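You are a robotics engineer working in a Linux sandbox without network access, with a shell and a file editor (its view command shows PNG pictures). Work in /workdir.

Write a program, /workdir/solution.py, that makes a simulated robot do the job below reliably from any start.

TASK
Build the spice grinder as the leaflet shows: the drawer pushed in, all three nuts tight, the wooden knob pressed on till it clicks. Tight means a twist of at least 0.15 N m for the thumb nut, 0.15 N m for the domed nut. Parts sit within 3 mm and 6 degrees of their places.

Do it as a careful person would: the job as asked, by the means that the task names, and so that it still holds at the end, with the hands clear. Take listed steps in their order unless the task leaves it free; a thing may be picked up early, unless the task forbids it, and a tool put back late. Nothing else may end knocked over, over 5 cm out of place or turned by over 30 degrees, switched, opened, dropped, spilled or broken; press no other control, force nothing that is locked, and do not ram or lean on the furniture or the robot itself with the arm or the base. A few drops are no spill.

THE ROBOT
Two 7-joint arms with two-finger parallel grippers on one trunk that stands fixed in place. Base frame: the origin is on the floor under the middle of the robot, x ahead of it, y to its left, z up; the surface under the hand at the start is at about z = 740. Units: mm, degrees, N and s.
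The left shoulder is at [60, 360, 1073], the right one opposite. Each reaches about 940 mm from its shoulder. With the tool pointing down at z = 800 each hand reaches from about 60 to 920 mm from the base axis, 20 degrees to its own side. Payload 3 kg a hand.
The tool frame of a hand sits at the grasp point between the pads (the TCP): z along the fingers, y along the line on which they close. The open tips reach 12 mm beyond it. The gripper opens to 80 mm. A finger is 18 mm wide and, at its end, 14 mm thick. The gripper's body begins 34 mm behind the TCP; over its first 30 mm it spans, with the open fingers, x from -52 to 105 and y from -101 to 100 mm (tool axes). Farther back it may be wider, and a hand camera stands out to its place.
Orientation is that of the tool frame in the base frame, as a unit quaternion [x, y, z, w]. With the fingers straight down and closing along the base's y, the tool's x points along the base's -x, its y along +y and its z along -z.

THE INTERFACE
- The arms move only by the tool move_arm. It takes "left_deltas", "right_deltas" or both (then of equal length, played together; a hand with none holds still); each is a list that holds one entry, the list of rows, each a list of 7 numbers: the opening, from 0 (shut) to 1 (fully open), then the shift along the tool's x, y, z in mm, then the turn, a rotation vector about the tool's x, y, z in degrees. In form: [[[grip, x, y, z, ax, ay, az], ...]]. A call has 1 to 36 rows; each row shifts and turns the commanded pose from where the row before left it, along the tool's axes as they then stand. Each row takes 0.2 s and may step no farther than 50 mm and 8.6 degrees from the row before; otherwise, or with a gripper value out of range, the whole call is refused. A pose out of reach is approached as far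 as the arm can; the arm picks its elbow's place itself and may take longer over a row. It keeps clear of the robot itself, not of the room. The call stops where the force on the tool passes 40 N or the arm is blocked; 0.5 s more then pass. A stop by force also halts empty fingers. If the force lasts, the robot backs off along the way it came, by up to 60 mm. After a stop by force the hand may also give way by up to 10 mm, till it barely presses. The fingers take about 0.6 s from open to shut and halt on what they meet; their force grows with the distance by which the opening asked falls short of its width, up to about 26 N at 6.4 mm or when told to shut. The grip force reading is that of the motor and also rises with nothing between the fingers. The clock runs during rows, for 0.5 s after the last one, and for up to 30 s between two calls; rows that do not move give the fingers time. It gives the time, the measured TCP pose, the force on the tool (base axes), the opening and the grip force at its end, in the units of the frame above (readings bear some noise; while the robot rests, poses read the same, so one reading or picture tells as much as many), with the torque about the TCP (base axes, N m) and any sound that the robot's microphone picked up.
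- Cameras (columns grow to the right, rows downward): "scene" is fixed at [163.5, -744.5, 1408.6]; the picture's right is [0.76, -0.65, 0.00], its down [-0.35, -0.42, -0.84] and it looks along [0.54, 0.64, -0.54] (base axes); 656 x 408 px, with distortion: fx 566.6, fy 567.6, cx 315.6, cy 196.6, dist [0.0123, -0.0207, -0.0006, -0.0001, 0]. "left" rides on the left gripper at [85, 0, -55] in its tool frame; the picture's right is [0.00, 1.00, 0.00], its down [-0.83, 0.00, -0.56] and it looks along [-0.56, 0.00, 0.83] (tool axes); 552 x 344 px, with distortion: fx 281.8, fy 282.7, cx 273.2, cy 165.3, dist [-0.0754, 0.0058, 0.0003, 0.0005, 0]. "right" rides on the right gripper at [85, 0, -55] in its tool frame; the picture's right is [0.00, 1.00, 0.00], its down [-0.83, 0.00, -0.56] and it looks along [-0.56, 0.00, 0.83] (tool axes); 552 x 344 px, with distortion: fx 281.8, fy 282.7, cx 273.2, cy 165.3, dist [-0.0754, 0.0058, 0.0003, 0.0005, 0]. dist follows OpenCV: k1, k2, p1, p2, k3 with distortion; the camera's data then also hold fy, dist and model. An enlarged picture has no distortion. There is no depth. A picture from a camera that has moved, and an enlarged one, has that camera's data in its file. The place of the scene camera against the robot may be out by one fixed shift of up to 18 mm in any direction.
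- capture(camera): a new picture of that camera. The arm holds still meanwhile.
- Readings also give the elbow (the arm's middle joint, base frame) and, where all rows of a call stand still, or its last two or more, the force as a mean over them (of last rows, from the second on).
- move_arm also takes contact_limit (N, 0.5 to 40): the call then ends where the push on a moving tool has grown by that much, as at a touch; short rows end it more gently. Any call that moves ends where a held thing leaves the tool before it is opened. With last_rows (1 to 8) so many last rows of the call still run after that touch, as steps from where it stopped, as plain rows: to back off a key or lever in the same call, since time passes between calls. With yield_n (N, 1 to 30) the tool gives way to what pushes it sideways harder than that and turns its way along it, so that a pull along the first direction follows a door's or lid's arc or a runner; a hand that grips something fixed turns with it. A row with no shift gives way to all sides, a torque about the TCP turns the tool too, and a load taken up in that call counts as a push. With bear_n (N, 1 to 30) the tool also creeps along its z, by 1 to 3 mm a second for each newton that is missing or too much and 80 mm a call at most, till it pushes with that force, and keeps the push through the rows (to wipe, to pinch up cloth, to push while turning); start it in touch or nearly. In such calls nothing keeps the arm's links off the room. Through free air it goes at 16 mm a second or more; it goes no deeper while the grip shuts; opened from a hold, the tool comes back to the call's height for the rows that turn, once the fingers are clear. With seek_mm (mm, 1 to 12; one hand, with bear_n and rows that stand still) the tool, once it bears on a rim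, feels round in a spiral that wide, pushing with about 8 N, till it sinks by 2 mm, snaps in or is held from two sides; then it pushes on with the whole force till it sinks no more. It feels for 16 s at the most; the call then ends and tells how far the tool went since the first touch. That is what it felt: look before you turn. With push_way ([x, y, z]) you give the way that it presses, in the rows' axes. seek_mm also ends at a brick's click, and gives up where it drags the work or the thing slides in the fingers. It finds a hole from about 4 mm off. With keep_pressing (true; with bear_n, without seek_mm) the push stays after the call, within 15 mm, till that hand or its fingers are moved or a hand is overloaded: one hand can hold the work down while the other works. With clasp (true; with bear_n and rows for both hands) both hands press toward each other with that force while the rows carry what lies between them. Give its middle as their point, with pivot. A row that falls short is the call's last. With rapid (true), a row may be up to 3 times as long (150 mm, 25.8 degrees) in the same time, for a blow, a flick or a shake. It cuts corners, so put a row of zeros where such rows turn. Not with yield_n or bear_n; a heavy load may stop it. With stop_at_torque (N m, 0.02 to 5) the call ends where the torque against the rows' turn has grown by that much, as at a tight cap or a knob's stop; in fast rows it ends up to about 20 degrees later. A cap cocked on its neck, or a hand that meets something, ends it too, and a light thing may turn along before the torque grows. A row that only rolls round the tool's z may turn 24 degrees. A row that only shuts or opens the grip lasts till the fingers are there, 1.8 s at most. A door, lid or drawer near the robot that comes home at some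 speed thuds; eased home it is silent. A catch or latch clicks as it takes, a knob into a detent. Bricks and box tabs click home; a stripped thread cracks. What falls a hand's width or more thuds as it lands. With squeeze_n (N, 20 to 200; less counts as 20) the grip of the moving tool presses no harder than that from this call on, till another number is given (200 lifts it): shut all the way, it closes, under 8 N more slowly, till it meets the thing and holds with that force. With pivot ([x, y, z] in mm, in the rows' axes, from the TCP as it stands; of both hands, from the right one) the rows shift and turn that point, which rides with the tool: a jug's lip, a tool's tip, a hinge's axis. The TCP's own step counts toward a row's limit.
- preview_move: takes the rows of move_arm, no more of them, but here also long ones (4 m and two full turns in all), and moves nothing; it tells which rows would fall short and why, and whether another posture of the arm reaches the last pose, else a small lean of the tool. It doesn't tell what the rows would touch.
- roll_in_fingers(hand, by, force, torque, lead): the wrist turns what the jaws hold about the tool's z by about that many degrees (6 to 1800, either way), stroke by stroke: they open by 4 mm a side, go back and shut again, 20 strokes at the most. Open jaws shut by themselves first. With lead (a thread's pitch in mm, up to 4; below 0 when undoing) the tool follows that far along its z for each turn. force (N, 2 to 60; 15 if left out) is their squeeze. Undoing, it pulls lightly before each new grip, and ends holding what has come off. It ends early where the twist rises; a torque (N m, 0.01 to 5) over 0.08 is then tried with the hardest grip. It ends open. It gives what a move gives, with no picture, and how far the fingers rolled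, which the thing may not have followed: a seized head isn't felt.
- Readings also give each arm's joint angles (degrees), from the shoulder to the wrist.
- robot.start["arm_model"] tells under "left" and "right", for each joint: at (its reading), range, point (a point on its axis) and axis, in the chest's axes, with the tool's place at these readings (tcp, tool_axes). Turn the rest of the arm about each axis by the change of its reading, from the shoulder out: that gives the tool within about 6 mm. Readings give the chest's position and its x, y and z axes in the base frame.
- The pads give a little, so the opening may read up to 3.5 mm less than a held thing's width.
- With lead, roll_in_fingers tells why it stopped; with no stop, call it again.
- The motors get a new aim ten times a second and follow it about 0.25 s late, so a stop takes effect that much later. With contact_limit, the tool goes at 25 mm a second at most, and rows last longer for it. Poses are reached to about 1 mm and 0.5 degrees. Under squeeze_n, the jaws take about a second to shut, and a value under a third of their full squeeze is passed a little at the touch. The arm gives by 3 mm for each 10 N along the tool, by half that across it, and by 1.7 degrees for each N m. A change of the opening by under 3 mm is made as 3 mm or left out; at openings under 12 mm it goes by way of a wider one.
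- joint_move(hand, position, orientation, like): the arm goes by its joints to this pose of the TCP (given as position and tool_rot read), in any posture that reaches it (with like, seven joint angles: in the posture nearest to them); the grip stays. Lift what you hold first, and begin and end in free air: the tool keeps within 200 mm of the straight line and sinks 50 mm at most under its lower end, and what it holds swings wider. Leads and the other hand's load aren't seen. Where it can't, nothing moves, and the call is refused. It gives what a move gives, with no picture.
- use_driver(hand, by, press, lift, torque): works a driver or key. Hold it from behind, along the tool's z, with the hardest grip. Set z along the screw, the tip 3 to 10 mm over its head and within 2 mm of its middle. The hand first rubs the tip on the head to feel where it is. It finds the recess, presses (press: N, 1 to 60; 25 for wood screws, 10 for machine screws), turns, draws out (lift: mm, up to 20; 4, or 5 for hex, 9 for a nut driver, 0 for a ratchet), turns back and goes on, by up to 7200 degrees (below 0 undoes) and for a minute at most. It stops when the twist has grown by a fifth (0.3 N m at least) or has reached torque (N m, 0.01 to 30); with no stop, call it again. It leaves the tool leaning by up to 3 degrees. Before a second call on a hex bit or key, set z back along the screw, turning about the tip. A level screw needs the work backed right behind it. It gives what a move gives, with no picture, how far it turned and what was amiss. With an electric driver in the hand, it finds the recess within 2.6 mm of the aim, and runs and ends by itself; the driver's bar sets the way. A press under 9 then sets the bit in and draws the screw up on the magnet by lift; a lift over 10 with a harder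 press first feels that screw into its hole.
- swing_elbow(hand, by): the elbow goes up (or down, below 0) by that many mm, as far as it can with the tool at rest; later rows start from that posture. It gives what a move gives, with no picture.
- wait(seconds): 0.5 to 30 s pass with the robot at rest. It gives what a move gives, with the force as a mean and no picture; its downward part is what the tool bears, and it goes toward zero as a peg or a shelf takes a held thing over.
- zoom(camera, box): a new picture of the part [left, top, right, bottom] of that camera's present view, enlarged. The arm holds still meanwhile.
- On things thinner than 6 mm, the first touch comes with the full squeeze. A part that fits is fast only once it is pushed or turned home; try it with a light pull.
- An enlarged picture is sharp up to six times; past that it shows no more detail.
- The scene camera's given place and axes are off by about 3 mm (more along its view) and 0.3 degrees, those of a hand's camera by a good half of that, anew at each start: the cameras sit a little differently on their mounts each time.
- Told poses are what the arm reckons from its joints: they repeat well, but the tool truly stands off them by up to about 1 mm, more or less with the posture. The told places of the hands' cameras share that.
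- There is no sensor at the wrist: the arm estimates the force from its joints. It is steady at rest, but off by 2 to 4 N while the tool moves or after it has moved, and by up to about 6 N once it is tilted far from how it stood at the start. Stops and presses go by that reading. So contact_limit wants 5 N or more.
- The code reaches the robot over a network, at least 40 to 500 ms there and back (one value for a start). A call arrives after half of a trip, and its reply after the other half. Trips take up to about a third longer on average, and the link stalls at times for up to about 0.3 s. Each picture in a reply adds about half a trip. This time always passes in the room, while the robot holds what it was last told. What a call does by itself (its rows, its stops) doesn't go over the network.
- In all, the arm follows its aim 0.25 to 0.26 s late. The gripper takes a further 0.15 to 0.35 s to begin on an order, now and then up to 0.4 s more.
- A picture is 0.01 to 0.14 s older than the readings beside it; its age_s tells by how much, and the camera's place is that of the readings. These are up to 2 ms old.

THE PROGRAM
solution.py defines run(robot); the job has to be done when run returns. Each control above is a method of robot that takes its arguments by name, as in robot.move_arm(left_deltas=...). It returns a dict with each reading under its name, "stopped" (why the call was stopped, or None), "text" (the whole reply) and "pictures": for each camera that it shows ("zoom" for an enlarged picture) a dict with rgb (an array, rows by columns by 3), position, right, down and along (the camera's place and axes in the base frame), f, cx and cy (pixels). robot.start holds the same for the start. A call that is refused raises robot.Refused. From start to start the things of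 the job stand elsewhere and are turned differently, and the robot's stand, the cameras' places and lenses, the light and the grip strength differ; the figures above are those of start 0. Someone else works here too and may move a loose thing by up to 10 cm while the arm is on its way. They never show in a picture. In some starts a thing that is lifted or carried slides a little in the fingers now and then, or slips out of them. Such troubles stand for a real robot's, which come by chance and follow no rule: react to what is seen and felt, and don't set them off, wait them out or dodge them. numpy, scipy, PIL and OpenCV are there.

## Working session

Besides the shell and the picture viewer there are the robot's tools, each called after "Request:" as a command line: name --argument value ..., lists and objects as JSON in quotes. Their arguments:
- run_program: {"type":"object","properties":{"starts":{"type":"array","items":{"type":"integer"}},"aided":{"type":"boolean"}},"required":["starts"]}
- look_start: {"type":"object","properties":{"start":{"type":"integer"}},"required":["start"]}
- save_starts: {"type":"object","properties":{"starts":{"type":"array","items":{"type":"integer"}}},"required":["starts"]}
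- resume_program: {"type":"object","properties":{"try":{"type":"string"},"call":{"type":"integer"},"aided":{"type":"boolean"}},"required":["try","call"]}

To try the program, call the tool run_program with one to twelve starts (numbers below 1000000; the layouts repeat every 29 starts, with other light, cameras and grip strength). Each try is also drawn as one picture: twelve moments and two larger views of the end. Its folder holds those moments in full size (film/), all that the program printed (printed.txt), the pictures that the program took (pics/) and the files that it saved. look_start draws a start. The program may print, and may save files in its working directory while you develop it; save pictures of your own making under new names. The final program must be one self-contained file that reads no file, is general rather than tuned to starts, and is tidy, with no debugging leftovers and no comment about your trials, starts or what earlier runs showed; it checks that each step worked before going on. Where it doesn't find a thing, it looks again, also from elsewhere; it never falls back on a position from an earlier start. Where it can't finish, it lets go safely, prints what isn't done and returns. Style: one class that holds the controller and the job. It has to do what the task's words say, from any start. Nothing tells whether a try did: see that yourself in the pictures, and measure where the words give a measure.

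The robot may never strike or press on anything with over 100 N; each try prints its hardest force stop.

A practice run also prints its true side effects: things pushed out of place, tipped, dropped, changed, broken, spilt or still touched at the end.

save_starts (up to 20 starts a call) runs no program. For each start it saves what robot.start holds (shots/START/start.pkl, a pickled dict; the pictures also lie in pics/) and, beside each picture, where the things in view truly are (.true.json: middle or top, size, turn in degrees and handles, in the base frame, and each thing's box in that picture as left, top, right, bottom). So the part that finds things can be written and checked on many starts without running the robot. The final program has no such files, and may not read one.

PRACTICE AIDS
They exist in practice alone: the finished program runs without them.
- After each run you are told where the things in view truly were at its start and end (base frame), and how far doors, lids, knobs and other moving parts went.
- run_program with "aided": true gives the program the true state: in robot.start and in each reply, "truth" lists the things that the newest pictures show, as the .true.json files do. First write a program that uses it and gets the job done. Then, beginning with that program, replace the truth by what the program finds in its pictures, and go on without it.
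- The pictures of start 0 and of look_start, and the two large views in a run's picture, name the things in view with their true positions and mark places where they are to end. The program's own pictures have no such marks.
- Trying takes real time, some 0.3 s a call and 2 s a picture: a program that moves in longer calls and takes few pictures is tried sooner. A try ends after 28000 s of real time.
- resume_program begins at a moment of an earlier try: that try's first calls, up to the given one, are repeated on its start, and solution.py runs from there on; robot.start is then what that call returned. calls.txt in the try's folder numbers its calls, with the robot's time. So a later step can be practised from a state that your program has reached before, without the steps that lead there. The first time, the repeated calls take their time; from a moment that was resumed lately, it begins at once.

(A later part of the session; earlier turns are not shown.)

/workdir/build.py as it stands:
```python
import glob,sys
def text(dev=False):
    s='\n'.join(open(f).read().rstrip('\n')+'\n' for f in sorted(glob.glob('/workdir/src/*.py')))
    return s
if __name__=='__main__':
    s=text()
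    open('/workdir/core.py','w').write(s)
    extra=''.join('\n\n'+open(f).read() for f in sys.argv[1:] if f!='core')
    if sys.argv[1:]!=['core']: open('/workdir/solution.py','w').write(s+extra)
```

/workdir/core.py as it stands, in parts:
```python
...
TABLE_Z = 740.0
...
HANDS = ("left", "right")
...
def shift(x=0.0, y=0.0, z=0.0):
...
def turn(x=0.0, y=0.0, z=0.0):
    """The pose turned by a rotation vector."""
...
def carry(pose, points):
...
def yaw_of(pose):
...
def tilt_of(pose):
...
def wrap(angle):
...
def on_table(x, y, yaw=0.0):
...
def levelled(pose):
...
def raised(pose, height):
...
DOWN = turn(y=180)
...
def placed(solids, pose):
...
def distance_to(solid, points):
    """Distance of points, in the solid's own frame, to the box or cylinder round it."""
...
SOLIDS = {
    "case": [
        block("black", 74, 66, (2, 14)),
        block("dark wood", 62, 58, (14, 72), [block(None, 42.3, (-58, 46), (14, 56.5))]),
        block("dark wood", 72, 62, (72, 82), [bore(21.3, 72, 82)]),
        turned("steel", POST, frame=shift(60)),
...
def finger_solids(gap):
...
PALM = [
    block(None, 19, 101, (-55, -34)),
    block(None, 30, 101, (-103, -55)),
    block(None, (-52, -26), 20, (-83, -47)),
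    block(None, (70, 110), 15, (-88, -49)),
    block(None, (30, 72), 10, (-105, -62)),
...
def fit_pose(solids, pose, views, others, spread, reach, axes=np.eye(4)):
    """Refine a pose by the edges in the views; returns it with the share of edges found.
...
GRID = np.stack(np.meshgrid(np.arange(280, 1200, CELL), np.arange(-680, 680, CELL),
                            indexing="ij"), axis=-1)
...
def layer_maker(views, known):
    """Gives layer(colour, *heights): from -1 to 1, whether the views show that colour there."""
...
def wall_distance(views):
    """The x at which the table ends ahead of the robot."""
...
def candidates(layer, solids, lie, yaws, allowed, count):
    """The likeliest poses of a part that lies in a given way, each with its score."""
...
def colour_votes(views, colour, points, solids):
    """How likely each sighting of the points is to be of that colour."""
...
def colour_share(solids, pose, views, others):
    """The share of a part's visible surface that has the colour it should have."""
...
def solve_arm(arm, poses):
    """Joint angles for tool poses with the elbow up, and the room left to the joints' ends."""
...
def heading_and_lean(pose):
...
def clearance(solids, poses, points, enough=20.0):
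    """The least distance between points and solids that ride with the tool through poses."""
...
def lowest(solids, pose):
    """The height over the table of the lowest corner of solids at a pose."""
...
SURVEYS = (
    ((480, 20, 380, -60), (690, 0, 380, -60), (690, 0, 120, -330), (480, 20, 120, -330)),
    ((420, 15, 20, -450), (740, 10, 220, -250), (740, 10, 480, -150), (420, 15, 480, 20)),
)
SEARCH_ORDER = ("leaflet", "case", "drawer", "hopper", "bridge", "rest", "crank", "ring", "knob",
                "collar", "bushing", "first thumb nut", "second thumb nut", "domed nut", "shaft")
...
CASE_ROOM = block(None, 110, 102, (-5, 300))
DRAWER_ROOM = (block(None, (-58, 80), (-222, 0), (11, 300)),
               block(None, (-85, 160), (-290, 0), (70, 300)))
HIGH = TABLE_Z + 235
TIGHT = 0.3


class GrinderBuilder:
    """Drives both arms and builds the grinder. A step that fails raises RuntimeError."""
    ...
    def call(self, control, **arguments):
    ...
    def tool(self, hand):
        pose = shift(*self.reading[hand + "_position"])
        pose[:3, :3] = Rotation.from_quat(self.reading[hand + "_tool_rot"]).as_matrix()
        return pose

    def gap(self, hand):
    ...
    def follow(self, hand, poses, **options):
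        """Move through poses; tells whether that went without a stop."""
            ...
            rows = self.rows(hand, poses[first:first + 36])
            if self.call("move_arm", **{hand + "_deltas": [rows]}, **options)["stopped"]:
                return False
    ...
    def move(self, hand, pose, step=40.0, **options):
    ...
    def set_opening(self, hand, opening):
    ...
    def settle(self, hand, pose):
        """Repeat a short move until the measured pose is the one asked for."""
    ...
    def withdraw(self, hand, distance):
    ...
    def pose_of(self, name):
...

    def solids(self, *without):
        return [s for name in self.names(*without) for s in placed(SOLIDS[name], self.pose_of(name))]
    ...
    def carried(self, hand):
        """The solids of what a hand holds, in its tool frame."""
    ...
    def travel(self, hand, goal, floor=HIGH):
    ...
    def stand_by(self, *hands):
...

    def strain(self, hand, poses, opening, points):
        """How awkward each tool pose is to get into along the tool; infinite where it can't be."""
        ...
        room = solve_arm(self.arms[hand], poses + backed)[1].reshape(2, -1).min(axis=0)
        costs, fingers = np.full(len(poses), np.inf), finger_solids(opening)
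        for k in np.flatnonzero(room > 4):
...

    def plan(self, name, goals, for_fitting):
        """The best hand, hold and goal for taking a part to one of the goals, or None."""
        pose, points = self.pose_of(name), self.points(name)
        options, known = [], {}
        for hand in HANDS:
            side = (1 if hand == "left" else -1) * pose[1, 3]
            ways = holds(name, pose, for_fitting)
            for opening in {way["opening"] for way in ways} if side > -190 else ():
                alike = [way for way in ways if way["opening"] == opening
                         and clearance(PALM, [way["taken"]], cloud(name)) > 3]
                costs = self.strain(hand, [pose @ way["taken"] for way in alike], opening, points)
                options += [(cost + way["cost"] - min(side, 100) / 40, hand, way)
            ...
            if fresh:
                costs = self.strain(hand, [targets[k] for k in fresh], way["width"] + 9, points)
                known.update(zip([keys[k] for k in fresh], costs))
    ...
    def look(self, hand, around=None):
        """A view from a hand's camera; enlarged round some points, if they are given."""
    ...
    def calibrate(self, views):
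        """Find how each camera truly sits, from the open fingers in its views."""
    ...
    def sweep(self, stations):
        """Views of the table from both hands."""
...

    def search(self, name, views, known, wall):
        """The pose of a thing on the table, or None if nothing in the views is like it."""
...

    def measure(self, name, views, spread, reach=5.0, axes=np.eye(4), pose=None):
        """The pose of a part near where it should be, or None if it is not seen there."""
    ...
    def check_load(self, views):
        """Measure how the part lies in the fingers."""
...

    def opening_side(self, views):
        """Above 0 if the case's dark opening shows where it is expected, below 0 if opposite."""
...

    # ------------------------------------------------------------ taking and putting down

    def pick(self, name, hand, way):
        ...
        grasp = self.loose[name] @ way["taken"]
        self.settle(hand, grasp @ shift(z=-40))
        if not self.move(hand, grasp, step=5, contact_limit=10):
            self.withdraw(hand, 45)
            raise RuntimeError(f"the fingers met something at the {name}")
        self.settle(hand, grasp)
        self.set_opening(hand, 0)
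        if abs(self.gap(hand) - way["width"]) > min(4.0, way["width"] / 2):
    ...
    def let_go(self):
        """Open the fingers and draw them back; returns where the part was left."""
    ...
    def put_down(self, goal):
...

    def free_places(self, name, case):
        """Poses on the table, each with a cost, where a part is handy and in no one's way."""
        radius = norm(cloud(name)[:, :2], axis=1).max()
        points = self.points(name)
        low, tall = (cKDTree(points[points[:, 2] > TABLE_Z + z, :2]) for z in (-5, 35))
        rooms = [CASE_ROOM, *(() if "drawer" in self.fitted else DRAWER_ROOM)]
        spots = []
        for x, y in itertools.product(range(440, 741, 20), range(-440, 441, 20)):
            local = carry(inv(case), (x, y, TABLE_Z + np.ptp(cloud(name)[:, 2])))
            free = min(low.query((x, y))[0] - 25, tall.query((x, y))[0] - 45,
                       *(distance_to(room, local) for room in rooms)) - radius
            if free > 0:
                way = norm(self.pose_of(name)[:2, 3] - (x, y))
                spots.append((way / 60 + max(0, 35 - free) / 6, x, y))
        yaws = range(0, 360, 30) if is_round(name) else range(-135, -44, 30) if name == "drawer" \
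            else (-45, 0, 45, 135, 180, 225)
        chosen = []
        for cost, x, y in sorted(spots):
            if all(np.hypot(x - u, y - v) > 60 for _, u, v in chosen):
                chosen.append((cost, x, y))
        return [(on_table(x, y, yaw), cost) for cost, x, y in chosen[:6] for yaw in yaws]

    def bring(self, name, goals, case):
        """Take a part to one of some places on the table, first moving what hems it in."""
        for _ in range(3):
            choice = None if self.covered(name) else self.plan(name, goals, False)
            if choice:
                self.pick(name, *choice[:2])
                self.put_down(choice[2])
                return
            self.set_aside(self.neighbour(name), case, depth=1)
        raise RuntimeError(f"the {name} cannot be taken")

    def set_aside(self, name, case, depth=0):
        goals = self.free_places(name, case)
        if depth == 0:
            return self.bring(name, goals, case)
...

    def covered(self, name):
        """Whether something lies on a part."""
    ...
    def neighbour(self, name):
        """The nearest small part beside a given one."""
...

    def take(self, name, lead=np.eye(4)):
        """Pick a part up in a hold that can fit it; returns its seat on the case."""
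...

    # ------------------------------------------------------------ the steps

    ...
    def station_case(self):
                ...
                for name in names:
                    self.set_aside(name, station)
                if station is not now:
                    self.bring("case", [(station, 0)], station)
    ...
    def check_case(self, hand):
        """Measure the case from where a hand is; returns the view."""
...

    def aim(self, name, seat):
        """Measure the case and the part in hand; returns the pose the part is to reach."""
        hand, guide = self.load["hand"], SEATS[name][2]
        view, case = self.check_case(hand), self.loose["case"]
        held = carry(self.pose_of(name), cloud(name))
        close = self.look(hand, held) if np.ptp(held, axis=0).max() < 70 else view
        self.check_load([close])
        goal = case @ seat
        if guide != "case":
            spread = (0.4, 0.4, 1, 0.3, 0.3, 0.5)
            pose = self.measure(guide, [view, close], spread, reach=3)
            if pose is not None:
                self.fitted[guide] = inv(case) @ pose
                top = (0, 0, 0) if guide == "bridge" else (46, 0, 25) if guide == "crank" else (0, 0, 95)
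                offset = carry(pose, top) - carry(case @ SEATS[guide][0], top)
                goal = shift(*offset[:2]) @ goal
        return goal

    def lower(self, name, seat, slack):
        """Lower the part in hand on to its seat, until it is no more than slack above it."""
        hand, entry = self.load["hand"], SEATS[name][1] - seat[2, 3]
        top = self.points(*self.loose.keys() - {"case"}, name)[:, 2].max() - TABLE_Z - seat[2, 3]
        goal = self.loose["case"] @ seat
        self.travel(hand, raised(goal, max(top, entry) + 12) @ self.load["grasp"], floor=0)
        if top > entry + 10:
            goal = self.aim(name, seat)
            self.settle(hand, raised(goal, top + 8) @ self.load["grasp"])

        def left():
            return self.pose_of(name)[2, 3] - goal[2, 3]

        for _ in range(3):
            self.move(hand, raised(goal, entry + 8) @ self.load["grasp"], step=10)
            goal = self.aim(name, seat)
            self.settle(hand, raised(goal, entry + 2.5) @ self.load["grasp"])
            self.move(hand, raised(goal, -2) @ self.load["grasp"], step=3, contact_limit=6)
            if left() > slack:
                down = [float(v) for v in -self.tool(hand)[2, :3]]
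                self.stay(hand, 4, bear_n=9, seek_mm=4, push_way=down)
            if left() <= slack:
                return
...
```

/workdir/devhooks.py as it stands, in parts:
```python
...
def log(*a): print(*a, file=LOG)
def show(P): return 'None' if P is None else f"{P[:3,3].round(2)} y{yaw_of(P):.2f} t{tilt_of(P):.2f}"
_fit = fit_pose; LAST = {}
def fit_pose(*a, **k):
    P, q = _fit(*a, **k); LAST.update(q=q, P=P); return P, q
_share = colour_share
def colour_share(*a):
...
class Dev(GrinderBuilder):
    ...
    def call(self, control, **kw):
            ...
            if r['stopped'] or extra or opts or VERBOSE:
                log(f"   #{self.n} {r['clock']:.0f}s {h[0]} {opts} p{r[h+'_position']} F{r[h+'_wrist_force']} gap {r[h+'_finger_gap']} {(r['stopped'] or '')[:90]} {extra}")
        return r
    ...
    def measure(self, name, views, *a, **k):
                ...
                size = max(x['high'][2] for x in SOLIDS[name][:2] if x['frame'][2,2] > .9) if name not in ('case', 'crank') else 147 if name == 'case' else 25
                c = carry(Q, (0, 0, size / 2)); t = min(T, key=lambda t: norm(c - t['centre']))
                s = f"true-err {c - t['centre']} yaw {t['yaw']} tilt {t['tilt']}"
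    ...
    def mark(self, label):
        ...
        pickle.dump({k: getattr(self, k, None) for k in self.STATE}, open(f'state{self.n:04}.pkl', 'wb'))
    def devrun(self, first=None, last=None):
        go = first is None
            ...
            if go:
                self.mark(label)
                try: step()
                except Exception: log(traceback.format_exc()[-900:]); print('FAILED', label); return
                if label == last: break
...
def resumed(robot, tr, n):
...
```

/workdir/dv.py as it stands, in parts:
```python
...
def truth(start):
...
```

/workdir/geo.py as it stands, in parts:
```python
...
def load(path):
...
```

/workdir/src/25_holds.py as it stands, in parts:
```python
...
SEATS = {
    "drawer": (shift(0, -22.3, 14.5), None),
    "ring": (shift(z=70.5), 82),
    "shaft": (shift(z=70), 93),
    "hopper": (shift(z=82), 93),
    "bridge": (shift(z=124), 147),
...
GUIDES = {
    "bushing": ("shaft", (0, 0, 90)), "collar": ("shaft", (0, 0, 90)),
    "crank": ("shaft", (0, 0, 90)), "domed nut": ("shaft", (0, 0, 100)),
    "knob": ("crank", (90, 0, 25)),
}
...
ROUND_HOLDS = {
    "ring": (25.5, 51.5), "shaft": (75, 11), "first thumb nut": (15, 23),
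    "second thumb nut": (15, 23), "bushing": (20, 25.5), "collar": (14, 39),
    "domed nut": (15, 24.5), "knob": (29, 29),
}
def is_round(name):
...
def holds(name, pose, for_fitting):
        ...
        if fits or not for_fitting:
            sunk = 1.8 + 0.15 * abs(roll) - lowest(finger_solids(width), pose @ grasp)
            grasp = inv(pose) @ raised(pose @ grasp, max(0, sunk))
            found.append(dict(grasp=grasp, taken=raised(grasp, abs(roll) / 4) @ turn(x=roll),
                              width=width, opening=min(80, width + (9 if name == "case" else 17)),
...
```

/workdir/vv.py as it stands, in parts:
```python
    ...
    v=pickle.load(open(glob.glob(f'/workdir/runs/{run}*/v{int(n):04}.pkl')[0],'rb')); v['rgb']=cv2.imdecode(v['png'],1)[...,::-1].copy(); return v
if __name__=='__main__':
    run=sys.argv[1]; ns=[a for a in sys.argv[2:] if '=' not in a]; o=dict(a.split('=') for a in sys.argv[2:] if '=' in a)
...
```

```bash
cd /workdir && python - <<'E'
p='src/25_holds.py'; s=open(p).read()
old=s[s.index('            sunk = 1.8'):s.index('            found.append(dict(grasp')]
new='''            least = 1.8 if lying else lowest(finger_solids(0), pose @ basic)
            sunk = least - lowest(finger_solids(0), pose @ grasp)
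            grasp = inv(pose) @ raised(pose @ grasp, max(0, sunk))
'''
s=s.replace(old,new); open(p,'w').write(s)

p='src/60_robot.py'; s=open(p).read()
s=s.replace('''HIGH = TABLE_Z + 235
TIGHT = 0.3
''','''# A hand that holds the crank still comes from its far end, lying below the other hand.
CRANK_HOLD = shift(90, 0, 4) @ turn(z=180) @ DOWN @ turn(y=-75)
HIGH = TABLE_Z + 235
TIGHT = 0.3
''')
old=s[s.index('    def strain('):s.index('        costs, fingers = np.full')]
new='''    def strain(self, hand, poses, opening, points, twist=0):
        """How awkward each tool pose is to get into along the tool; infinite where it can't be."""
        backed = [pose @ shift(z=-45) for pose in poses]
        twisted = [pose @ turn(z=twist * share) for share in (-1, -0.5, 0.5, 1) if twist for pose in poses]
        room = solve_arm(self.arms[hand], poses + backed + twisted)[1].reshape(-1, len(poses)).min(axis=0)
'''
s=s.replace(old,new)
s=s.replace('''            for opening in {way["opening"] for way in ways} if side > -190 else ():
                alike = [way for way in ways if way["opening"] == opening
                         and clearance(PALM, [way["taken"]], cloud(name)) > 3]
''','''            for opening in {way["opening"] for way in ways} if side > -190 else ():
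                alike = [way for way in ways if way["opening"] == opening]
''')
s=s.replace('''            ways = holds(name, pose, for_fitting)
''','')
s=s.replace('''        options, known = [], {}
''','''        ways = [way for way in holds(name, pose, for_fitting)
                if clearance(PALM, [way["taken"]], cloud(name)) > 3]
        options, known, twist = [], {}, 50 * (for_fitting and name == "crank")
''')
s=s.replace('way["width"] + 9, points)','way["width"] + 9, points, twist)')
old=s[s.index('    def search('):s.index('    def measure(')]
new='''    def match(self, name, pose, views, known):
        """A thing's pose refined from a guess, and how well the views bear it out."""
        solids, spread = self.body(name), (3, 3, 1, 0.5, 0.5, 10 if tilt_of(pose) > 45 else 4)
        pose, edges = fit_pose(solids, pose, views, known, spread, 8)
        colours = colour_share(solids, pose, views, known)
        return pose, (2 * edges + colours) * (min(edges, colours) > 0.27)

    def search(self, name, views, known, wall):
        """The pose of a thing on the table, or None if nothing in the views is like it."""
        tilt = 80 * (name == "knob")
        if name == "leaflet":
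            yaws = range(-114, -65, 3)
        elif is_round(name):
            yaws = range(0, 360 if tilt else 1, 20)
        else:
            yaws = range(0, 180 if name in ("bridge", "rest") else 360, 8)
        allowed = GRID[..., 0] < wall - (70 if name == "leaflet" else 20)
        best, choice, layer = 0.0, None, layer_maker(views, known)
        for score, guess in candidates(layer, self.body(name), resting(name, tilt), yaws, allowed, 3):
            pose, likeness = self.match(name, guess, views, known)
            if score > 0.27 and likeness and score + likeness > best:
                best, choice = score + likeness, pose
        return choice

    def survey(self):
        """Find everything that lies on the table, from further places where need be."""
        missing = [name for name in SEARCH_ORDER if name not in self.fitted
                   and not (self.load and self.load["name"] == name)]
        views, known = [], []
        for stations in SURVEYS:
            views += self.sweep(stations)
            if len(self.camera_fix) < len(HANDS):
                self.calibrate(views)
            wall = wall_distance(views)
            for name in [name for name in missing if name in self.loose]:
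                pose, likeness = self.match(name, self.loose[name], views, self.solids(name, *self.fitted))
                if likeness:
                    self.loose[name] = pose
                    known += placed(self.body(name), pose)
                    missing.remove(name)
            for name in list(missing):
                pose = self.search(name, views, known, wall)
                if pose is not None:
                    if name == "case" and "drawer" not in self.fitted:
                        pose = self.facing(pose, views)
                    self.loose[name] = pose
                    known += placed(self.body(name), pose)
                    missing.remove(name)
            if not missing:
                return
        raise RuntimeError("not found: " + ", ".join(missing))

    def facing(self, case, views):
        """The case's pose, turned so that its opening is on the side where it shows dark."""
        face = np.array([(x, -58.3, z) for x in range(-35, 36, 5) for z in range(20, 52, 5)])
        closed = [dict(solid, holes=()) for solid in placed(SOLIDS["case"], case)]
        for stations in (SURVEYS[1], None):
            darkness = [colour_votes(views, "black", points, closed).sum()
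                        - colour_votes(views, "dark wood", points, closed).sum()
                        for points in (carry(case, face), carry(case @ turn(z=180), face))]
            if abs(darkness[0] - darkness[1]) > 0.4 * len(face) or stations is None:
                return case @ turn(z=180 * np.argmax(darkness))
            views = views + self.sweep(stations)

'''
s=s.replace(old,new)
s=s.replace('''    def solids(self, *without):''','''    def body(self, name):
        """A thing's solids in its own frame; the case's include what has been fitted to it."""
        parts = self.fitted.items() if name == "case" else ()
        return SOLIDS[name] + [s for part, pose in parts for s in placed(SOLIDS[part], pose)]

    def solids(self, *without):''')
open(p,'w').write(s)

p='src/70_job.py'; s=open(p).read()
old=s[s.index('    def opening_side'):s.index('    # ------------------------------------------------------------ taking and putting down')]
s=s.replace(old,'')
old=s[s.index('    def free_places'):s.index('    def covered')]
new='''    def free_places(self, name, case):
        """Poses on the table, each with a cost, where a part is handy and in no one's way."""
        own, points = cloud(name), self.points(name)
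        middle = (own[:, :2].min(axis=0) + own[:, :2].max(axis=0)) / 2
        radius = norm(own[:, :2] - middle, axis=1).max()
        low, tall = (cKDTree(points[points[:, 2] > TABLE_Z + z, :2]) for z in (-5, 35))
        rooms = [CASE_ROOM, *(() if "drawer" in self.fitted else DRAWER_ROOM)]
        spots = []
        for x, y in itertools.product(range(440, 741, 20), range(-440, 441, 20)):
            local = carry(inv(case), (x, y, TABLE_Z + np.ptp(own[:, 2])))
            free = min(low.query((x, y))[0] - 25, tall.query((x, y))[0] - 45,
                       *(distance_to(room, local) for room in rooms)) - radius
            if free > 0:
                way = norm(self.pose_of(name)[:2, 3] - (x, y))
                spots.append((way / 80 + abs(y) / 200 + max(0, 35 - free) / 6, x, y))
        yaws = range(0, 360, 30) if is_round(name) else range(-135, -44, 30) if name == "drawer" \\
            else (-45, 0, 45, 135, 180, 225)
        chosen = []
        for cost, x, y in sorted(spots):
            if all(np.hypot(x - u, y - v) > 60 for _, u, v in chosen):
                chosen.append((cost, x, y))
        return [(on_table(x, y, yaw) @ shift(*-middle), cost) for cost, x, y in chosen[:12] for yaw in yaws]

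    def bring(self, name, goals, case, may_clear=True):
        """Take a part to one of some places on the table, first moving what hems it in."""
        for _ in range(3 if may_clear else 1):
            choice = None if self.covered(name) else self.plan(name, goals, False)
            if choice:
                self.pick(name, *choice[:2])
                return self.put_down(choice[2])
            if may_clear:
                other = self.neighbour(name)
                self.bring(other, self.free_places(other, case), case, may_clear=False)
        raise RuntimeError(f"the {name} cannot be taken")

'''
s=s.replace(old,new)
old=s[s.index('    def take(self'):s.index('    # ------------------------------------------------------------ the steps')]
new='''    def take(self, name, seats, lead=np.eye(4)):
        """Pick a part up in a hold that can fit it in one of its seats; returns that seat.

        Where no such hold is free, the part is first put down where it will be.
        """
        for _ in range(3):
            case = self.loose["case"]
            goals = [(case @ seat @ lead, 0) for seat in seats]
            choice = None if self.covered(name) else self.plan(name, goals, True)
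            if choice:
                self.pick(name, *choice[:2])
                return inv(case) @ choice[2] @ inv(lead)
            serves, places = {}, []
            for place, cost in self.free_places(name, case):
                key = tuple(np.round(place[:2, 3] if is_round(name) else place.flat))
                if key not in serves and sum(serves.values()) < (3 if is_round(name) else 8):
                    serves[key] = self.plan(name, goals, True, place) is not None
                if serves.get(key):
                    places.append((place, cost))
            self.bring(name, places, case)
        raise RuntimeError(f"no hold was found for the {name}")

'''
s=s.replace(old,new)
s=s.replace('''                    self.set_aside(name, station)
''','''                    self.bring(name, self.free_places(name, station), station)
''')
s=s[:s.index('    def aim(self')]
s+='''    def aim(self, name, seat):
        """Measure the case and the part in hand; returns the pose the part is to reach."""
        hand = self.load["hand"]
        view, held = self.check_case(hand), carry(self.pose_of(name), cloud(name))
        close = self.look(hand, held) if np.ptp(held, axis=0).max() < 70 else view
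        self.check_load([close])
        goal = self.loose["case"] @ seat
        if name in GUIDES:
            guide, point = GUIDES[name]
            pose = self.measure(guide, [view, close], (0.4, 0.4, 1, 0.3, 0.3, 0.5), reach=3)
            goal[:2, 3] = carry(self.pose_of(guide) if pose is None else pose, point)[:2]
        return goal

    def bear_down(self, hand, poses, force, **options):
        """Move through poses while pressing straight down."""
        down = [float(value) for value in -self.tool(hand)[2, :3]]
        self.follow(hand, poses, bear_n=force, push_way=down, **options)

    def lower(self, name, seat, slack):
        """Lower the part in hand on to its seat, until it is no more than slack above it."""
        hand, entry = self.load["hand"], SEATS[name][1] - seat[2, 3]
        top = self.points(*self.loose.keys() - {"case"}, name)[:, 2].max() - TABLE_Z - seat[2, 3]
        goal = self.loose["case"] @ seat
        self.travel(hand, raised(goal, max(top, entry) + 12) @ self.load["grasp"], floor=0)
        if top > entry + 10:
            goal = self.aim(name, seat)
            self.settle(hand, raised(goal, top + 8) @ self.load["grasp"])

        def left():
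            return self.pose_of(name)[2, 3] - goal[2, 3]

        for _ in range(3):
            self.move(hand, raised(goal, entry + 8) @ self.load["grasp"], step=10)
            goal = self.aim(name, seat)
            self.settle(hand, raised(goal, entry + 2.5) @ self.load["grasp"])
            self.move(hand, raised(goal, -2) @ self.load["grasp"], step=3, contact_limit=6)
            if left() > slack:
                self.bear_down(hand, [self.tool(hand)] * 4, 9, seek_mm=4)
            if left() <= slack:
                return goal
            self.move(hand, raised(self.tool(hand), max(0, entry + 8 - left())), step=5)
        raise RuntimeError(f"the {name} does not go on")

    def sighted(self, hand, name):
        """Measure the case and a part on it; tells whether the part was seen."""
        view = self.look(hand)
        case = self.measure("case", [view], (2, 2, 1, 0.25, 0.25, 1), reach=6)
        if case is not None:
            self.loose["case"] = case
        close = self.look(hand, carry(self.pose_of(name), cloud(name)))
        pose = self.measure(name, [close], (0.6, 0.6, 3, 1, 1, 2), reach=7)
        if pose is not None:
            self.fitted[name] = inv(self.loose["case"]) @ pose
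        return pose is not None

    def seated(self, name, seat, tolerance=2.5):
        error = inv(seat) @ self.fitted[name]
        return norm(error[:3, 3]) < tolerance and tilt_of(error) < 5

    def leave(self, name, seat, tolerance=2.5):
        """Let go of the part in hand, and see that it stays in its seat."""
        hand = self.load["hand"]
        self.let_go()
        self.fitted[name] = seat
        del self.loose[name]
        if not (self.sighted(hand, name) and self.seated(name, seat, tolerance)):
            self.loose[name] = self.loose["case"] @ self.fitted.pop(name)
            raise RuntimeError(f"the {name} is not seated")

    def fit_part(self, name, above=0.0):
        """Put a part on; nuts and the knob come to rest some way above their seats."""
        seat = levelled(self.fitted["crank"]) @ shift(90, 0, 8) if name == "knob" else SEATS[name][0]
        yaws = range(0, 360, 15 if is_round(name) else 180)
        seat = self.take(name, [seat @ turn(z=yaw) for yaw in yaws])
        self.lower(name, seat, above + (6.5 if name == "bridge" else 3.5))
        self.leave(name, raised(seat, above), 2.5 + above / 2)

    def fit_drawer(self):
        seat = self.take("drawer", [SEATS["drawer"][0]], lead=shift(y=-48))
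        hand = self.load["hand"]
        self.travel(hand, self.loose["case"] @ seat @ shift(0, 20, 150) @ self.load["grasp"], floor=0)
        self.check_case(hand)
        self.travel(hand, self.loose["case"] @ seat @ shift(0, -122, 10) @ self.load["grasp"], floor=0)
        for side, rise in ((0, 0), (0, 0), (1, 0), (-1, 0), (0, 1), (0, -1)):
            self.check_load([self.look(hand)])
            goal = self.loose["case"] @ seat @ shift(side, 0, 1.2 + rise)
            self.settle(hand, goal @ shift(y=-112) @ self.load["grasp"])
            self.move(hand, goal @ shift(y=-46) @ self.load["grasp"], step=4, contact_limit=6)
            if (inv(goal) @ self.pose_of("drawer"))[1, 3] > -60:
                self.let_go()
                self.fitted["drawer"] = inv(self.loose["case"]) @ self.loose.pop("drawer")
                return
            self.move(hand, goal @ shift(y=-114) @ self.load["grasp"], step=5)
        raise RuntimeError("the drawer does not go in")

    def reach_for(self, name, poses, opening, hands=HANDS, twist=0):
        """Bring the handiest hand before one of some poses given in a fitted part's frame."""
        frame, points, options = levelled(self.pose_of(name)), self.points(name), []
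        for hand in hands:
            costs = self.strain(hand, [frame @ pose for pose in poses], opening, points, twist)
            way = norm(self.tool(hand)[:3, 3] - frame[:3, 3]) / 100
            options.append((costs.min() + way, hand, np.argmin(costs)))
        cost, hand, best = min(options)
        if cost == np.inf:
            raise RuntimeError(f"the {name} is out of reach")
        self.stand_by(*set(hands) - {hand})
        self.opening[hand] = 80.0 if opening == 0 else opening
        self.travel(hand, frame @ poses[best] @ shift(z=-45), floor=0)
        self.sighted(hand, name)
        self.opening[hand] = opening
        return hand, levelled(self.pose_of(name)) @ poses[best]

    def close_in(self, hand, pose):
        """Go the last stretch to a pose along the tool, feeling for anything in the way."""
        self.settle(hand, pose @ shift(z=-30))
        if not self.move(hand, pose, step=5, contact_limit=10):
            self.withdraw(hand, 45)
            raise RuntimeError(f"the {hand} hand met something")
        self.settle(hand, pose)

    def push_drawer(self):
        seat, touch = SEATS["drawer"][0], shift(0, -72, 30) @ turn(z=90) @ DOWN
        hand, before = self.reach_for("drawer", [shift(y=-14) @ touch], 0)
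        self.move(hand, before, step=10)
        self.move(hand, self.loose["case"] @ seat @ shift(y=3) @ touch, step=3, contact_limit=8)
        self.move(hand, self.tool(hand) @ shift(x=12), step=6)
        self.opening[hand] = 80.0
        self.withdraw(hand, 50)
        if not (self.sighted(hand, "drawer") and self.seated("drawer", seat, 1.8)):
            raise RuntimeError("the drawer is not home")

    def reach_round(self, name, hands=HANDS, twist=0):
        """Put an open hand round a round part that is on the grinder; returns the hand."""
        height, width = ROUND_HOLDS[name]
        poses = [shift(z=height) @ turn(z=a) @ DOWN for a in range(0, 360, 15)]
        hand, grasp = self.reach_for(name, poses, width + 12, hands, twist)
        self.close_in(hand, grasp)
        return hand

    def screw(self, hand, turns):
        """Turn a nut down by at most so many turns; tells whether it came up tight."""
        left, stops = 360.0 * turns, 0
        while left > 60 and stops < 2:
            reply = self.call("roll_in_fingers", hand=hand, by=min(left, 1800), force=15,
                              torque=TIGHT, lead=1.0)
            self.opening[hand] = self.gap(hand)
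            if "twist" in (reply["stopped"] or ""):
                stops = 1 + stops * (reply["fingers rolled"] < 60)
            elif reply["stopped"] or reply["fingers rolled"] < 1:
                raise RuntimeError("the fingers lost the nut")
            left -= reply["fingers rolled"]
        return stops == 2

    def tighten(self, name, hands=HANDS, turns=None):
        """Turn a nut tight, or just run it down by some turns."""
        hand = self.reach_round(name, hands)
        tight = self.screw(hand, turns or 12)
        self.withdraw(hand, 45)
        self.fitted[name] = shift(z=SEATS[name][0][2, 3] - self.fitted[name][2, 3]) @ self.fitted[name]
        seen = self.sighted(hand, name)
        if not turns and not (tight and seen and self.seated(name, SEATS[name][0])):
            raise RuntimeError(f"the {name} is not tight")

    def crank_seats(self):
        """Seats in which one hand can hold the crank still while the other turns its nut."""
        case, points, options = self.loose["case"], self.points("crank"), []
        nut = [case @ shift(z=180) @ turn(z=a) @ DOWN for a in range(0, 360, 60)]
        for holder, turner, side in (("left", "right", 1), ("right", "left", -1)):
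            yaws = np.arange(100, 171, 10)
            seats = [SEATS["crank"][0] @ turn(z=side * yaw - yaw_of(case)) for yaw in yaws]
            costs = self.strain(holder, [case @ seat @ CRANK_HOLD for seat in seats], 30, points)
            costs += self.strain(turner, nut, 36, points).min() + np.abs(yaws - 130) / 10
            options += [(cost, seat) for cost, seat in zip(costs, seats) if cost < np.inf]
        return [seat for _, seat in sorted(options, key=lambda option: option[0])[:4]]

    def fit_crank(self):
        """Put the crank on the shaft, and twist it until it sinks over the square."""
        seat = self.take("crank", self.crank_seats())
        hand = self.load["hand"]
        goal = self.lower("crank", seat, 11.5)
        for angles in (range(0, 50, 2), range(48, -50, -2), range(-48, 1, 2)):
            start = self.tool(hand) @ turn(z=-angles[0])
            self.bear_down(hand, [start @ turn(z=angle) for angle in angles], 5)
        if self.pose_of("crank")[2, 3] > goal[2, 3] + 3.5:
            raise RuntimeError("the crank does not sink over the square")
        self.leave("crank", seat)

    def tighten_domed_nut(self):
        holder = HANDS[int(self.pose_of("crank")[1, 0] < 0)]
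        turner, = set(HANDS) - {holder}
        self.stand_by(turner)
        self.close_in(*self.reach_for("crank", [CRANK_HOLD], 34, [holder]))
        self.set_opening(holder, 0)
        if abs(self.gap(holder) - 15) > 4:
            raise RuntimeError("the fingers missed the crank")
        self.tighten("domed nut", [turner])
        self.set_opening(holder, 34)
        self.withdraw(holder, 60)
        self.stand_by(holder)

    def swing_crank(self):
        """Turn the shaft by its nut until the crank points as the leaflet shows."""
        for _ in range(6):
            angle = np.clip(-wrap(yaw_of(self.fitted["crank"])), -70, 70)
            if abs(angle) < 1.5:
                return
            hand = self.reach_round("domed nut", twist=abs(angle))
            opening = self.opening[hand]
            self.set_opening(hand, 0)
            self.move(hand, self.tool(hand) @ turn(z=-angle))
            self.set_opening(hand, opening)
            self.withdraw(hand, 45)
            self.fitted["crank"] = self.fitted["crank"] @ turn(z=angle)
            self.sighted(hand, "crank")
        raise RuntimeError("the crank does not point the right way")

    def press_knob(self):
        poses = [shift(z=52) @ turn(z=a) @ DOWN for a in range(0, 360, 15)]
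        hand, over = self.reach_for("knob", poses, 0)
        self.move(hand, over @ shift(z=-3), step=10)
        self.settle(hand, over)
        self.move(hand, over @ shift(z=15), step=2, contact_limit=6)
        for force in (12, 20, 30):
            self.bear_down(hand, [self.tool(hand)] * 8, force)
            if "click" in self.reading["text"]:
                break
        self.withdraw(hand, 20)
        self.opening[hand] = 80.0
        self.withdraw(hand, 25)
        self.sighted(hand, "knob")

    def steps(self):
        step = functools.partial
        first, second = "first thumb nut", "second thumb nut"
        return [
            ("find", self.survey),
            ("case", self.station_case),
            ("drawer", self.fit_drawer),
            ("push", self.push_drawer),
            *[(name, step(self.fit_part, name)) for name in ("ring", "shaft", "hopper", "bridge")],
            (first, step(self.fit_part, first, 6)),
            ("run down", step(self.tighten, first, turns=5.4)),
            (second, step(self.fit_part, second, 6)),
            ("tighten second", step(self.tighten, second)),
            ("tighten first", step(self.tighten, first)),
            *[(name, step(self.fit_part, name)) for name in ("bushing", "collar")],
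            ("crank", self.fit_crank),
            ("domed nut", step(self.fit_part, "domed nut", 6)),
            ("tighten domed", self.tighten_domed_nut),
            ("swing", self.swing_crank),
            ("knob", step(self.fit_part, "knob", 4)),
            ("press", self.press_knob),
        ]

    def clear_hands(self):
        """After trouble: draw both hands back, with a part that is held but not with the case."""
        if self.load and self.load["name"] == "case":
            self.put_down(on_table(*self.pose_of("case")[:2, 3], yaw_of(self.pose_of("case"))))
        for hand in sorted(HANDS, key=lambda h: -self.tool(h)[2, 3]):
            if self.carried(hand):
                self.move(hand, raised(self.tool(hand), 10), step=5)
            elif self.tool(hand)[2, 3] < HIGH - 20:
                self.set_opening(hand, min(80, self.gap(hand) + 9))
                self.withdraw(hand, 45)

    def recover(self):
        """Look the table over again, and put down what is still in hand."""
        self.clear_hands()
        self.survey()
        if self.load:
            hand, name, grasp = (self.load[key] for key in ("hand", "name", "grasp"))
            places = self.free_places(name, self.loose["case"])
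            costs = self.strain(hand, [place @ grasp for place, _ in places], self.gap(hand) + 9,
                                self.points(name)) + [cost for _, cost in places]
            self.stand_by(*set(HANDS) - {hand})
            self.put_down(places[np.argmin(costs)][0])

    def attempt(self, label, step):
        for tries in range(5):
            try:
                if tries:
                    self.recover()
                step()
                return True
            except (RuntimeError, self.robot.Refused) as trouble:
                print(f"{label}: {trouble}")
        return False

    def build(self):
        steps = self.steps()
        while steps and self.attempt(*steps[0]):
            del steps[0]
        self.clear_hands()
        self.stand_by(*HANDS)
        print("Not done: " + ", ".join(label for label, _ in steps) if steps else "The grinder is built.")


def run(robot):
    GrinderBuilder(robot).build()
'''
s=s.replace('''        self.settle(hand, grasp @ shift(z=-40))
        if not self.move(hand, grasp, step=5, contact_limit=10):
            self.withdraw(hand, 45)
            raise RuntimeError(f"the fingers met something at the {name}")
        self.settle(hand, grasp)
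''','''        self.close_in(hand, grasp)
''')
s=s.replace("self.settle(hand, pose @ shift(z=-30))","self.settle(hand, pose @ shift(z=-38))")
open(p,'w').write(s)
p='src/60_robot.py'; s=open(p).read()
s=s.replace('def plan(self, name, goals, for_fitting):','def plan(self, name, goals, for_fitting, pose=None):').replace('pose, points = self.pose_of(name), self.points(name)\n','pose, points = self.pose_of(name) if pose is None else pose, self.points(name)\n')
open(p,'w').write(s)

p='devhooks.py'; s=open(p).read()
old=s[s.index('    def opening_side'):s.index('    STATE =')]
new='''    def sighted(self, hand, name):
        ok = super().sighted(hand, name); log(f"  sighted {name} {ok} {show(self.fitted[name])}"); return ok
    def recover(self):
        log(' RECOVER', traceback.format_exc()[-300:] if 0 else ''); super().recover()
    def attempt(self, label, step):
        self.mark(label); return super().attempt(label, step)
'''
s=s.replace(old,new)
s=s.replace("c = carry(Q, (0, 0, size / 2))","c = carry(Q, (44 * (name == 'crank'), 0, size / 2))")
s=s.replace('''                self.mark(label)
                try: step()
''','''                try:
                    if retry:
                        if not self.attempt(label, step): return
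                    else: self.mark(label); step()
''').replace("first=None, last=None):","first=None, last=None, retry=True):")
s=s.replace("def show(P)","_print = print\ndef print(*a): _print(*a); log('!!', *a)\ndef show(P)")
open(p,'w').write(s)
p='dv.py'; s=open(p).read()
s=s.replace("    return P\ndef truth","    return P@shift(-44) if t['name']=='red crank' else P\ndef truth"); open(p,'w').write(s)
E
cat > e1.py <<'E'
VERBOSE=False
def run(robot):
    b=resumed(robot,'024_start1',216); b.loose['crank']=b.loose['crank']@shift(-44)
    b.devrun(first='second thumb nut')
E
python build.py devhooks.py e1.py; python -m pyflakes core.py 2>&1 | head
```

```text
python3.13: No module named pyflakes
```

Request:
resume_program --try "024_start1" --call 216 --aided true

```text
start 1: the program crashed; ended at 427 s after 0 calls; force stops 0; side effects: none; picture: runs/025_start1/film.png
truly, at the start (base frame, mm): spice grinder case middle [707.0, 21.0, 813.0], turned -96.0 degrees; grinder drawer middle [674.0, 173.0, 762.0], turned -89.0 degrees; grinding ring middle [474.0, 0.0, 751.0], turned 90.0 degrees; cone shaft middle [759.0, 292.0, 791.0], turned -108.0 degrees; copper hopper middle [505.0, 264.0, 761.0], turned 15.0 degrees; iron bridge middle [729.0, -166.0, 754.0], turned -102.0 degrees; white bushing middle [835.0, 12.0, 747.0], turned -68.0 degrees; notched collar middle [745.0, -362.0, 744.0], turned 55.0 degrees; red crank middle [596.0, -285.0, 752.0], turned 74.0 degrees; thumb nut middle [529.0, -314.0, 747.0], turned 17.0 degrees; thumb nut middle [579.0, -118.0, 747.0], turned 94.0 degrees; domed nut middle [546.0, 50.0, 749.0], turned 24.0 degrees; wooden knob middle [504.0, -146.0, 754.0], turned -142.0 degrees; grinder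 parts rest middle [702.0, -160.0, 745.0], turned -102.0 degrees; leaflet middle [909.0, -348.0, 873.0], turned -90.0 degrees
truly, at the end (base frame, mm): spice grinder case middle [699.0, 40.0, 813.0], turned -135.0 degrees; grinder drawer middle [684.0, 56.0, 776.0], turned -135.0 degrees; grinding ring middle [699.0, 41.0, 821.0], turned 89.0 degrees; cone shaft middle [699.0, 40.0, 861.0], turned -107.0 degrees; copper hopper middle [699.0, 42.0, 843.0], turned 14.0 degrees; iron bridge middle [699.0, 41.0, 868.0], turned -135.0 degrees; white bushing middle [835.0, 12.0, 747.0], turned -68.0 degrees; notched collar middle [745.0, -362.0, 744.0], turned 55.0 degrees; red crank middle [596.0, -285.0, 752.0], turned 74.0 degrees; thumb nut middle [656.0, -2.0, 880.0], turned -78.0 degrees; thumb nut middle [579.0, -118.0, 747.0], turned 94.0 degrees; domed nut middle [546.0, 50.0, 749.0], turned 24.0 degrees; wooden knob middle [504.0, -146.0, 754.0], turned -142.0 degrees; grinder parts rest middle [702.0, -160.0, 745.0], turned -102.0 degrees; leaflet middle [909.0, -348.0, 873.0], turned -90.0 degrees
Traceback (most recent call last):
  File "solution.py", line 1645, in devrun
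    if not self.attempt(label, step): return
           ~~~~~~~~~~~~^^^^^^^^^^^^^
  File "solution.py", line 1633, in attempt
    self.mark(label); return super().attempt(label, step)
    ~~~~~~~~~^^^^^^^
  File "solution.py", line 1636, in mark
    log(f"== {label} (call {self.n}, {self.reading['clock']:.0f} s, real {time.time() - self.t0:.0f})")
    ~~~^^^^^^^^^^^^^^^^^^^^^^^^^^^^^^^^^^^^^^^^^^^^^^^^^^^^^^^^^^^^^^^^^^^^^^^^^^^^^^^^^^^^^^^^^^^^^^^^
  File "solution.py", line 1579, in log
    def log(*a): print(*a, file=LOG)
                 ~~~~~^^^^^^^^^^^^^^
TypeError: print() got an unexpected keyword argument 'file'

During handling of the above exception, another exception occurred:

Traceback (most recent call last):
  File "solution.py", line 1660, in run
    b.devrun(first='second thumb nut')
    ~~~~~~~~^^^^^^^^^^^^^^^^^^^^^^^^^^
  File "solution.py", line 1647, in devrun
    except Exception: log(traceback.format_exc()[-900:]); print('FAILED', label); return
                      ~~~^^^^^^^^^^^^^^^^^^^^^^^^^^^^^^^
  File "solution.py", line 1579, in log
    def log(*a): print(*a, file=LOG)
                 ~~~~~^^^^^^^^^^^^^^
TypeError: print() got an unexpected keyword argument 'file'
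```

```bash
cd /workdir && cat runs/025_start1/log.txt | grep -v 'case: OK' | cut -c1-220
```

```text
(no output)
```

```bash
cd /workdir && sed -i 's/^def log(\*a): print(\*a, file=LOG)/def log(*a): LOG.write(" ".join(map(str, a)) + "\\n")/' devhooks.py && cat > dry.py <<'E'
# dry run of the planning on true layouts, with a perfect kinematic robot
from dv import *
import traceback
class R:
    class Refused(Exception): pass
class Dry(GrinderBuilder):
    def __init__(s,start,T):
        r=R(); r.start=pickle.load(open(f'/workdir/shots/{start%20}/start.pkl','rb')); super().__init__(r); s.T=T; s.notes=[]; s.want=None; s.calls=0
        s.reading['text']='click'
    def call(s,control,**kw):
        s.calls+=1
        if control=='move_arm':
            for h in HANDS:
                if h+'_deltas' in kw:
                    P=s.tool(h)
                    assert 1<=len(kw[h+'_deltas'][0])<=36
                    for g,*d in kw[h+'_deltas'][0]:
                        assert norm(d[:3])<=50 and (norm(d[3:])<=8.6 or norm(d[3:5])<1e-6 and abs(d[5])<24) and 0<=g<=1,(g,d)
                        P=P@shift(*d[:3])@turn(*d[3:])
                    s.reading[h+'_position']=P[:3,3]; s.reading[h+'_tool_rot']=Rotation.from_matrix(P[:3,:3]).as_quat()
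                    s.reading[h+'_finger_gap']=g*80 or (s.want if s.want and h==s.hand else 15)
            return dict(stopped=None,text='click')
        return {'stopped':None if kw['by']==1800 and 0 else 'twist','fingers rolled':10}
    def look(s,*a): return None
    def measure(s,name,*a,**k):
        if name in s.fitted and name=='drawer': return s.loose['case']@SEATS[name][0]
        return s.pose_of(name)
    def check_neighbours(s,*a): pass
    def survey(s): s.loose.update({n:P for n,P in s.T.items()})
    def pick(s,name,hand,way):
        s.want,s.hand=way['width'],hand; h,lean=heading_and_lean(s.loose[name]@way['taken'])
        s.notes.append(f"{name.replace('thumb ','')}:{hand[0]}"+(f"{lean[:2].round().astype(int).tolist()}" if norm(lean)>2 and name!='hopper' else '')); super().pick(name,hand,way)
    def put_down(s,goal): s.notes[-1]+=f">{goal[:2,3].round().astype(int).tolist()}"+(f"@{yaw_of(goal):.0f}" if not is_round(s.load['name']) else ''); super().put_down(goal)
    def tighten_domed_nut(s): s.want=None; super().tighten_domed_nut()
def dry(st,T):
    b=Dry(st,T); t=time.time(); res='OK'
    for label,step in b.steps():
        try: step()
        except RuntimeError as e: res=f'FAIL {label}: {e}'; break
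    print(st,res,f'{time.time()-t:.0f}s',b.calls,' '.join(n for n in b.notes if '>' in n or VERB),flush=True); return b
VERB=False
if __name__=='__main__':
    for st in map(int,sys.argv[1:]): dry(st,truth(st))
E
export OMP_NUM_THREADS=1; (python dry.py 1 0 2 3 4 5 6 7 8 9 > d1.txt 2>&1 &) ; sleep 1; timeout 550 python dry.py 10 11 12 13 14 15 16 17 18 19 > d2.txt 2>&1; cat d1.txt d2.txt
```

```text
1 FAIL bushing: the bushing is out of reach 9s 140 drawer:l>[661, 420]@-75 case:r>[700, 40]@-135
0 OK 23s 269 domed nut:l[0, -20]>[440, -160] case:l>[680, 20]@-150 crank:r[0, 10]>[496, -260]@0 collar:r>[520, -40] knob:r[0, 50]>[440, -40]
2 FAIL knob: the knob is out of reach 14s 219 drawer:l[0, 20]>[441, 361]@-45 case:l>[680, 40]@-135
3 FAIL ring: the ring is out of reach 4s 30 case:r>[700, -20]@-150
4 OK 22s 255 drawer:l>[501, 380]@-105 case:l[0, -20]>[700, 60]@-90 second nut:r>[620, -120] knob:r[0, 50]>[460, -200]
5 OK 20s 253 drawer:l>[701, 300]@-75 case:l>[580, 100]@-150 bridge:r[0, 20]>[520, -320]@180 knob:r[0, 50]>[700, -260]
6 OK 23s 276 collar:r>[480, -60] case:l>[580, 100]@-150 drawer:l[0, -30]>[441, -301]@-135 domed nut:r[0, -10]>[720, 0] knob:r[0, -20]>[660, -340]
7 FAIL first thumb nut: the first thumb nut is out of reach 17s 128 bushing:l[0, -10]>[540, 0] domed nut:l[0, -20]>[520, -100] case:l>[700, 100]@0 drawer:l>[461, -240]@-105 shaft:l[0, -30]>[740, 260]
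8 FAIL domed nut: the domed nut is out of reach 18s 188 drawer:l>[721, 440]@-105 case:l>[700, 60]@-75 ring:l[0, -20]>[740, 380]
9 OK 21s 266 drawer:r>[461, -160]@-75 case:l[12, -20]>[680, 40]@15 domed nut:r[0, -10]>[740, -140] knob:r[0, 50]>[520, -140]
10 OK 24s 281 case:r[0, 20]>[660, -20]@-90 drawer:l>[481, 221]@-45 ring:r[0, 10]>[460, -20] second nut:r[0, -20]>[480, -40] knob:r[0, -20]>[580, -280]
11 OK 29s 278 bushing:l[0, -10]>[460, -40] second nut:l>[500, 200] case:l>[680, 40]@-105 bridge:r[12, 0]>[740, -420]@180 knob:r[0, 50]>[440, -180]
12 OK 26s 265 case:l[0, 20]>[700, 80]@-90 ring:l[0, -20]>[560, 240] second nut:r>[600, -140] crank:r>[529, -269]@-45 knob:r[0, 50]>[560, -80]
13 FAIL knob: the knob is out of reach 15s 220 case:r>[620, -60]@-180 ring:r[0, 30]>[560, 120]
14 OK 20s 249 second nut:l>[480, -40] case:l>[700, 20]@-180 knob:r[0, 50]>[600, -200]
15 OK 22s 284 case:l>[700, 80]@-135 drawer:l[0, 10]>[481, 440]@-75 ring:l[0, -20]>[560, 220] bridge:r[12, -10]>[740, -340]@180 crank:l[0, 10]>[771, 351]@-135 knob:r[0, -20]>[680, -200]
16 FAIL push: the drawer is out of reach 3s 24 case:l>[660, 40]@-165
17 FAIL crank: the crank is out of reach 16s 164 case:l>[700, 100]@-30 first nut:r>[620, -180]
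18 OK 20s 258 case:l>[580, 60]@-105 bushing:l[0, 30]>[740, 180] knob:r[0, 50]>[480, -160]
19 FAIL knob: the knob is out of reach 24s 223 hopper:r>[540, -180] ring:r[0, 30]>[480, 0] bushing:r[0, -10]>[580, -140]
```

```bash
cd /workdir && cat > t7.py <<'E'
from dry import *
for st,name in ((1,'bushing'),(2,'knob'),(3,'ring'),(7,'first thumb nut'),(8,'domed nut'),(13,'knob'),(17,'crank'),(16,'drawer')):
    b=dry(st,truth(st)); P=b.pose_of(name); pts=b.points(name)
    own=cKDTree(carry(P,cloud(name)))
    print('   ',show(P),'case',show(b.loose['case']),{o:round(own.query(carry(b.pose_of(o),cloud(o)))[0].min()) for o in b.loose if o!=name and own.query(carry(b.pose_of(o),cloud(o)))[0].min()<110})
    for fit in (True,False):
        W=[w for w in holds(name,P,fit) if clearance(PALM,[w['taken']],cloud(name))>3]
        print('    fit',fit,len(W),[(int((solve_arm(b.arms[h],[P@w['taken'] for w in W])[1]>4).sum()),int(np.isfinite(b.strain(h,[P@w['taken'] for w in W],W[0]['opening'],pts)).sum())) for h in HANDS] if W else '')
E
OMP_NUM_THREADS=1 python t7.py
```

```text
1 FAIL bushing: the bushing is out of reach 10s 140 drawer:l>[661, 420]@-75 case:r>[700, 40]@-135
    [835.  12. 740.] yaw -68.00 tilt 0.00 case [700.  40. 740.] yaw -135.00 tilt 0.00 {'case': 36}
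    fit True 24 [(0, 0), (0, 0)]
    fit False 168 [(17, 0), (7, 0)]
2 FAIL knob: the knob is out of reach 14s 219 drawer:l[0, 20]>[441, 361]@-45 case:l>[680, 40]@-135
    [587.29 -94.96 750.79] yaw 50.00 tilt 80.00 case [680.  40. 740.] yaw -135.00 tilt 0.00 {'case': 49, 'rest': 70}
    fit True 0 
    fit False 14 [(12, 1), (9, 2)]
3 FAIL ring: the ring is out of reach 4s 30 case:r>[700, -20]@-150
    [817.  58. 740.] yaw -45.00 tilt 0.00 case [700. -20. 740.] yaw -150.00 tilt 0.00 {'case': 40, 'shaft': 97}
    fit True 24 [(0, 0), (0, 0)]
    fit False 168 [(47, 0), (5, 0)]
7 FAIL first thumb nut: the first thumb nut is out of reach 17s 128 bushing:l[0, -10]>[540, 0] domed nut:l[0, -20]>[520, -100] case:l>[700, 100]@0 drawer:l>[461, -240]@-105 shaft:l[0, -30]>[740, 260]
    [ 700. -293.  740.] yaw 36.00 tilt 0.00 case [700. 100. 740.] yaw 0.00 tilt 0.00 {}
    fit True 24 [(0, 0), (21, 21)]
    fit False 168 [(0, 0), (147, 147)]
8 FAIL domed nut: the domed nut is out of reach 18s 188 drawer:l>[721, 440]@-105 case:l>[700, 60]@-75 ring:l[0, -20]>[740, 380]
    [ 893. -108.  740.] yaw -51.00 tilt 0.00 case [700.  60. 740.] yaw -75.00 tilt 0.00 {'leaflet': 32}
    fit True 24 [(0, 0), (0, 0)]
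    fit False 168 [(0, 0), (4, 0)]
13 FAIL knob: the knob is out of reach 15s 220 case:r>[620, -60]@-180 ring:r[0, 30]>[560, 120]
    [ 759.51 -188.3   750.79] yaw -155.00 tilt 80.00 case [620. -60. 740.] yaw -180.00 tilt 0.00 {'case': 69, 'rest': 57, 'leaflet': 83}
    fit True 0 
    fit False 14 [(0, 0), (10, 0)]
17 FAIL crank: the crank is out of reach 16s 164 case:l>[700, 100]@-30 first nut:r>[620, -180]
    [853.52 109.14 740.  ] yaw -53.00 tilt 0.00 case [700. 100. 740.] yaw -30.00 tilt 0.00 {'case': 42}
    fit True 2 [(0, 0), (0, 0)]
    fit False 139 [(3, 0), (0, 0)]
16 FAIL push: the drawer is out of reach 3s 24 case:l>[660, 40]@-165
    [642.32 105.97 755.7 ] yaw -165.00 tilt 0.00 case [660.  40. 740.] yaw -165.00 tilt 0.00 {'case': 1, 'shaft': 50, 'bushing': 88}
    fit True 2 [(2, 2), (0, 0)]
    fit False 82 [(63, 20), (59, 10)]
```

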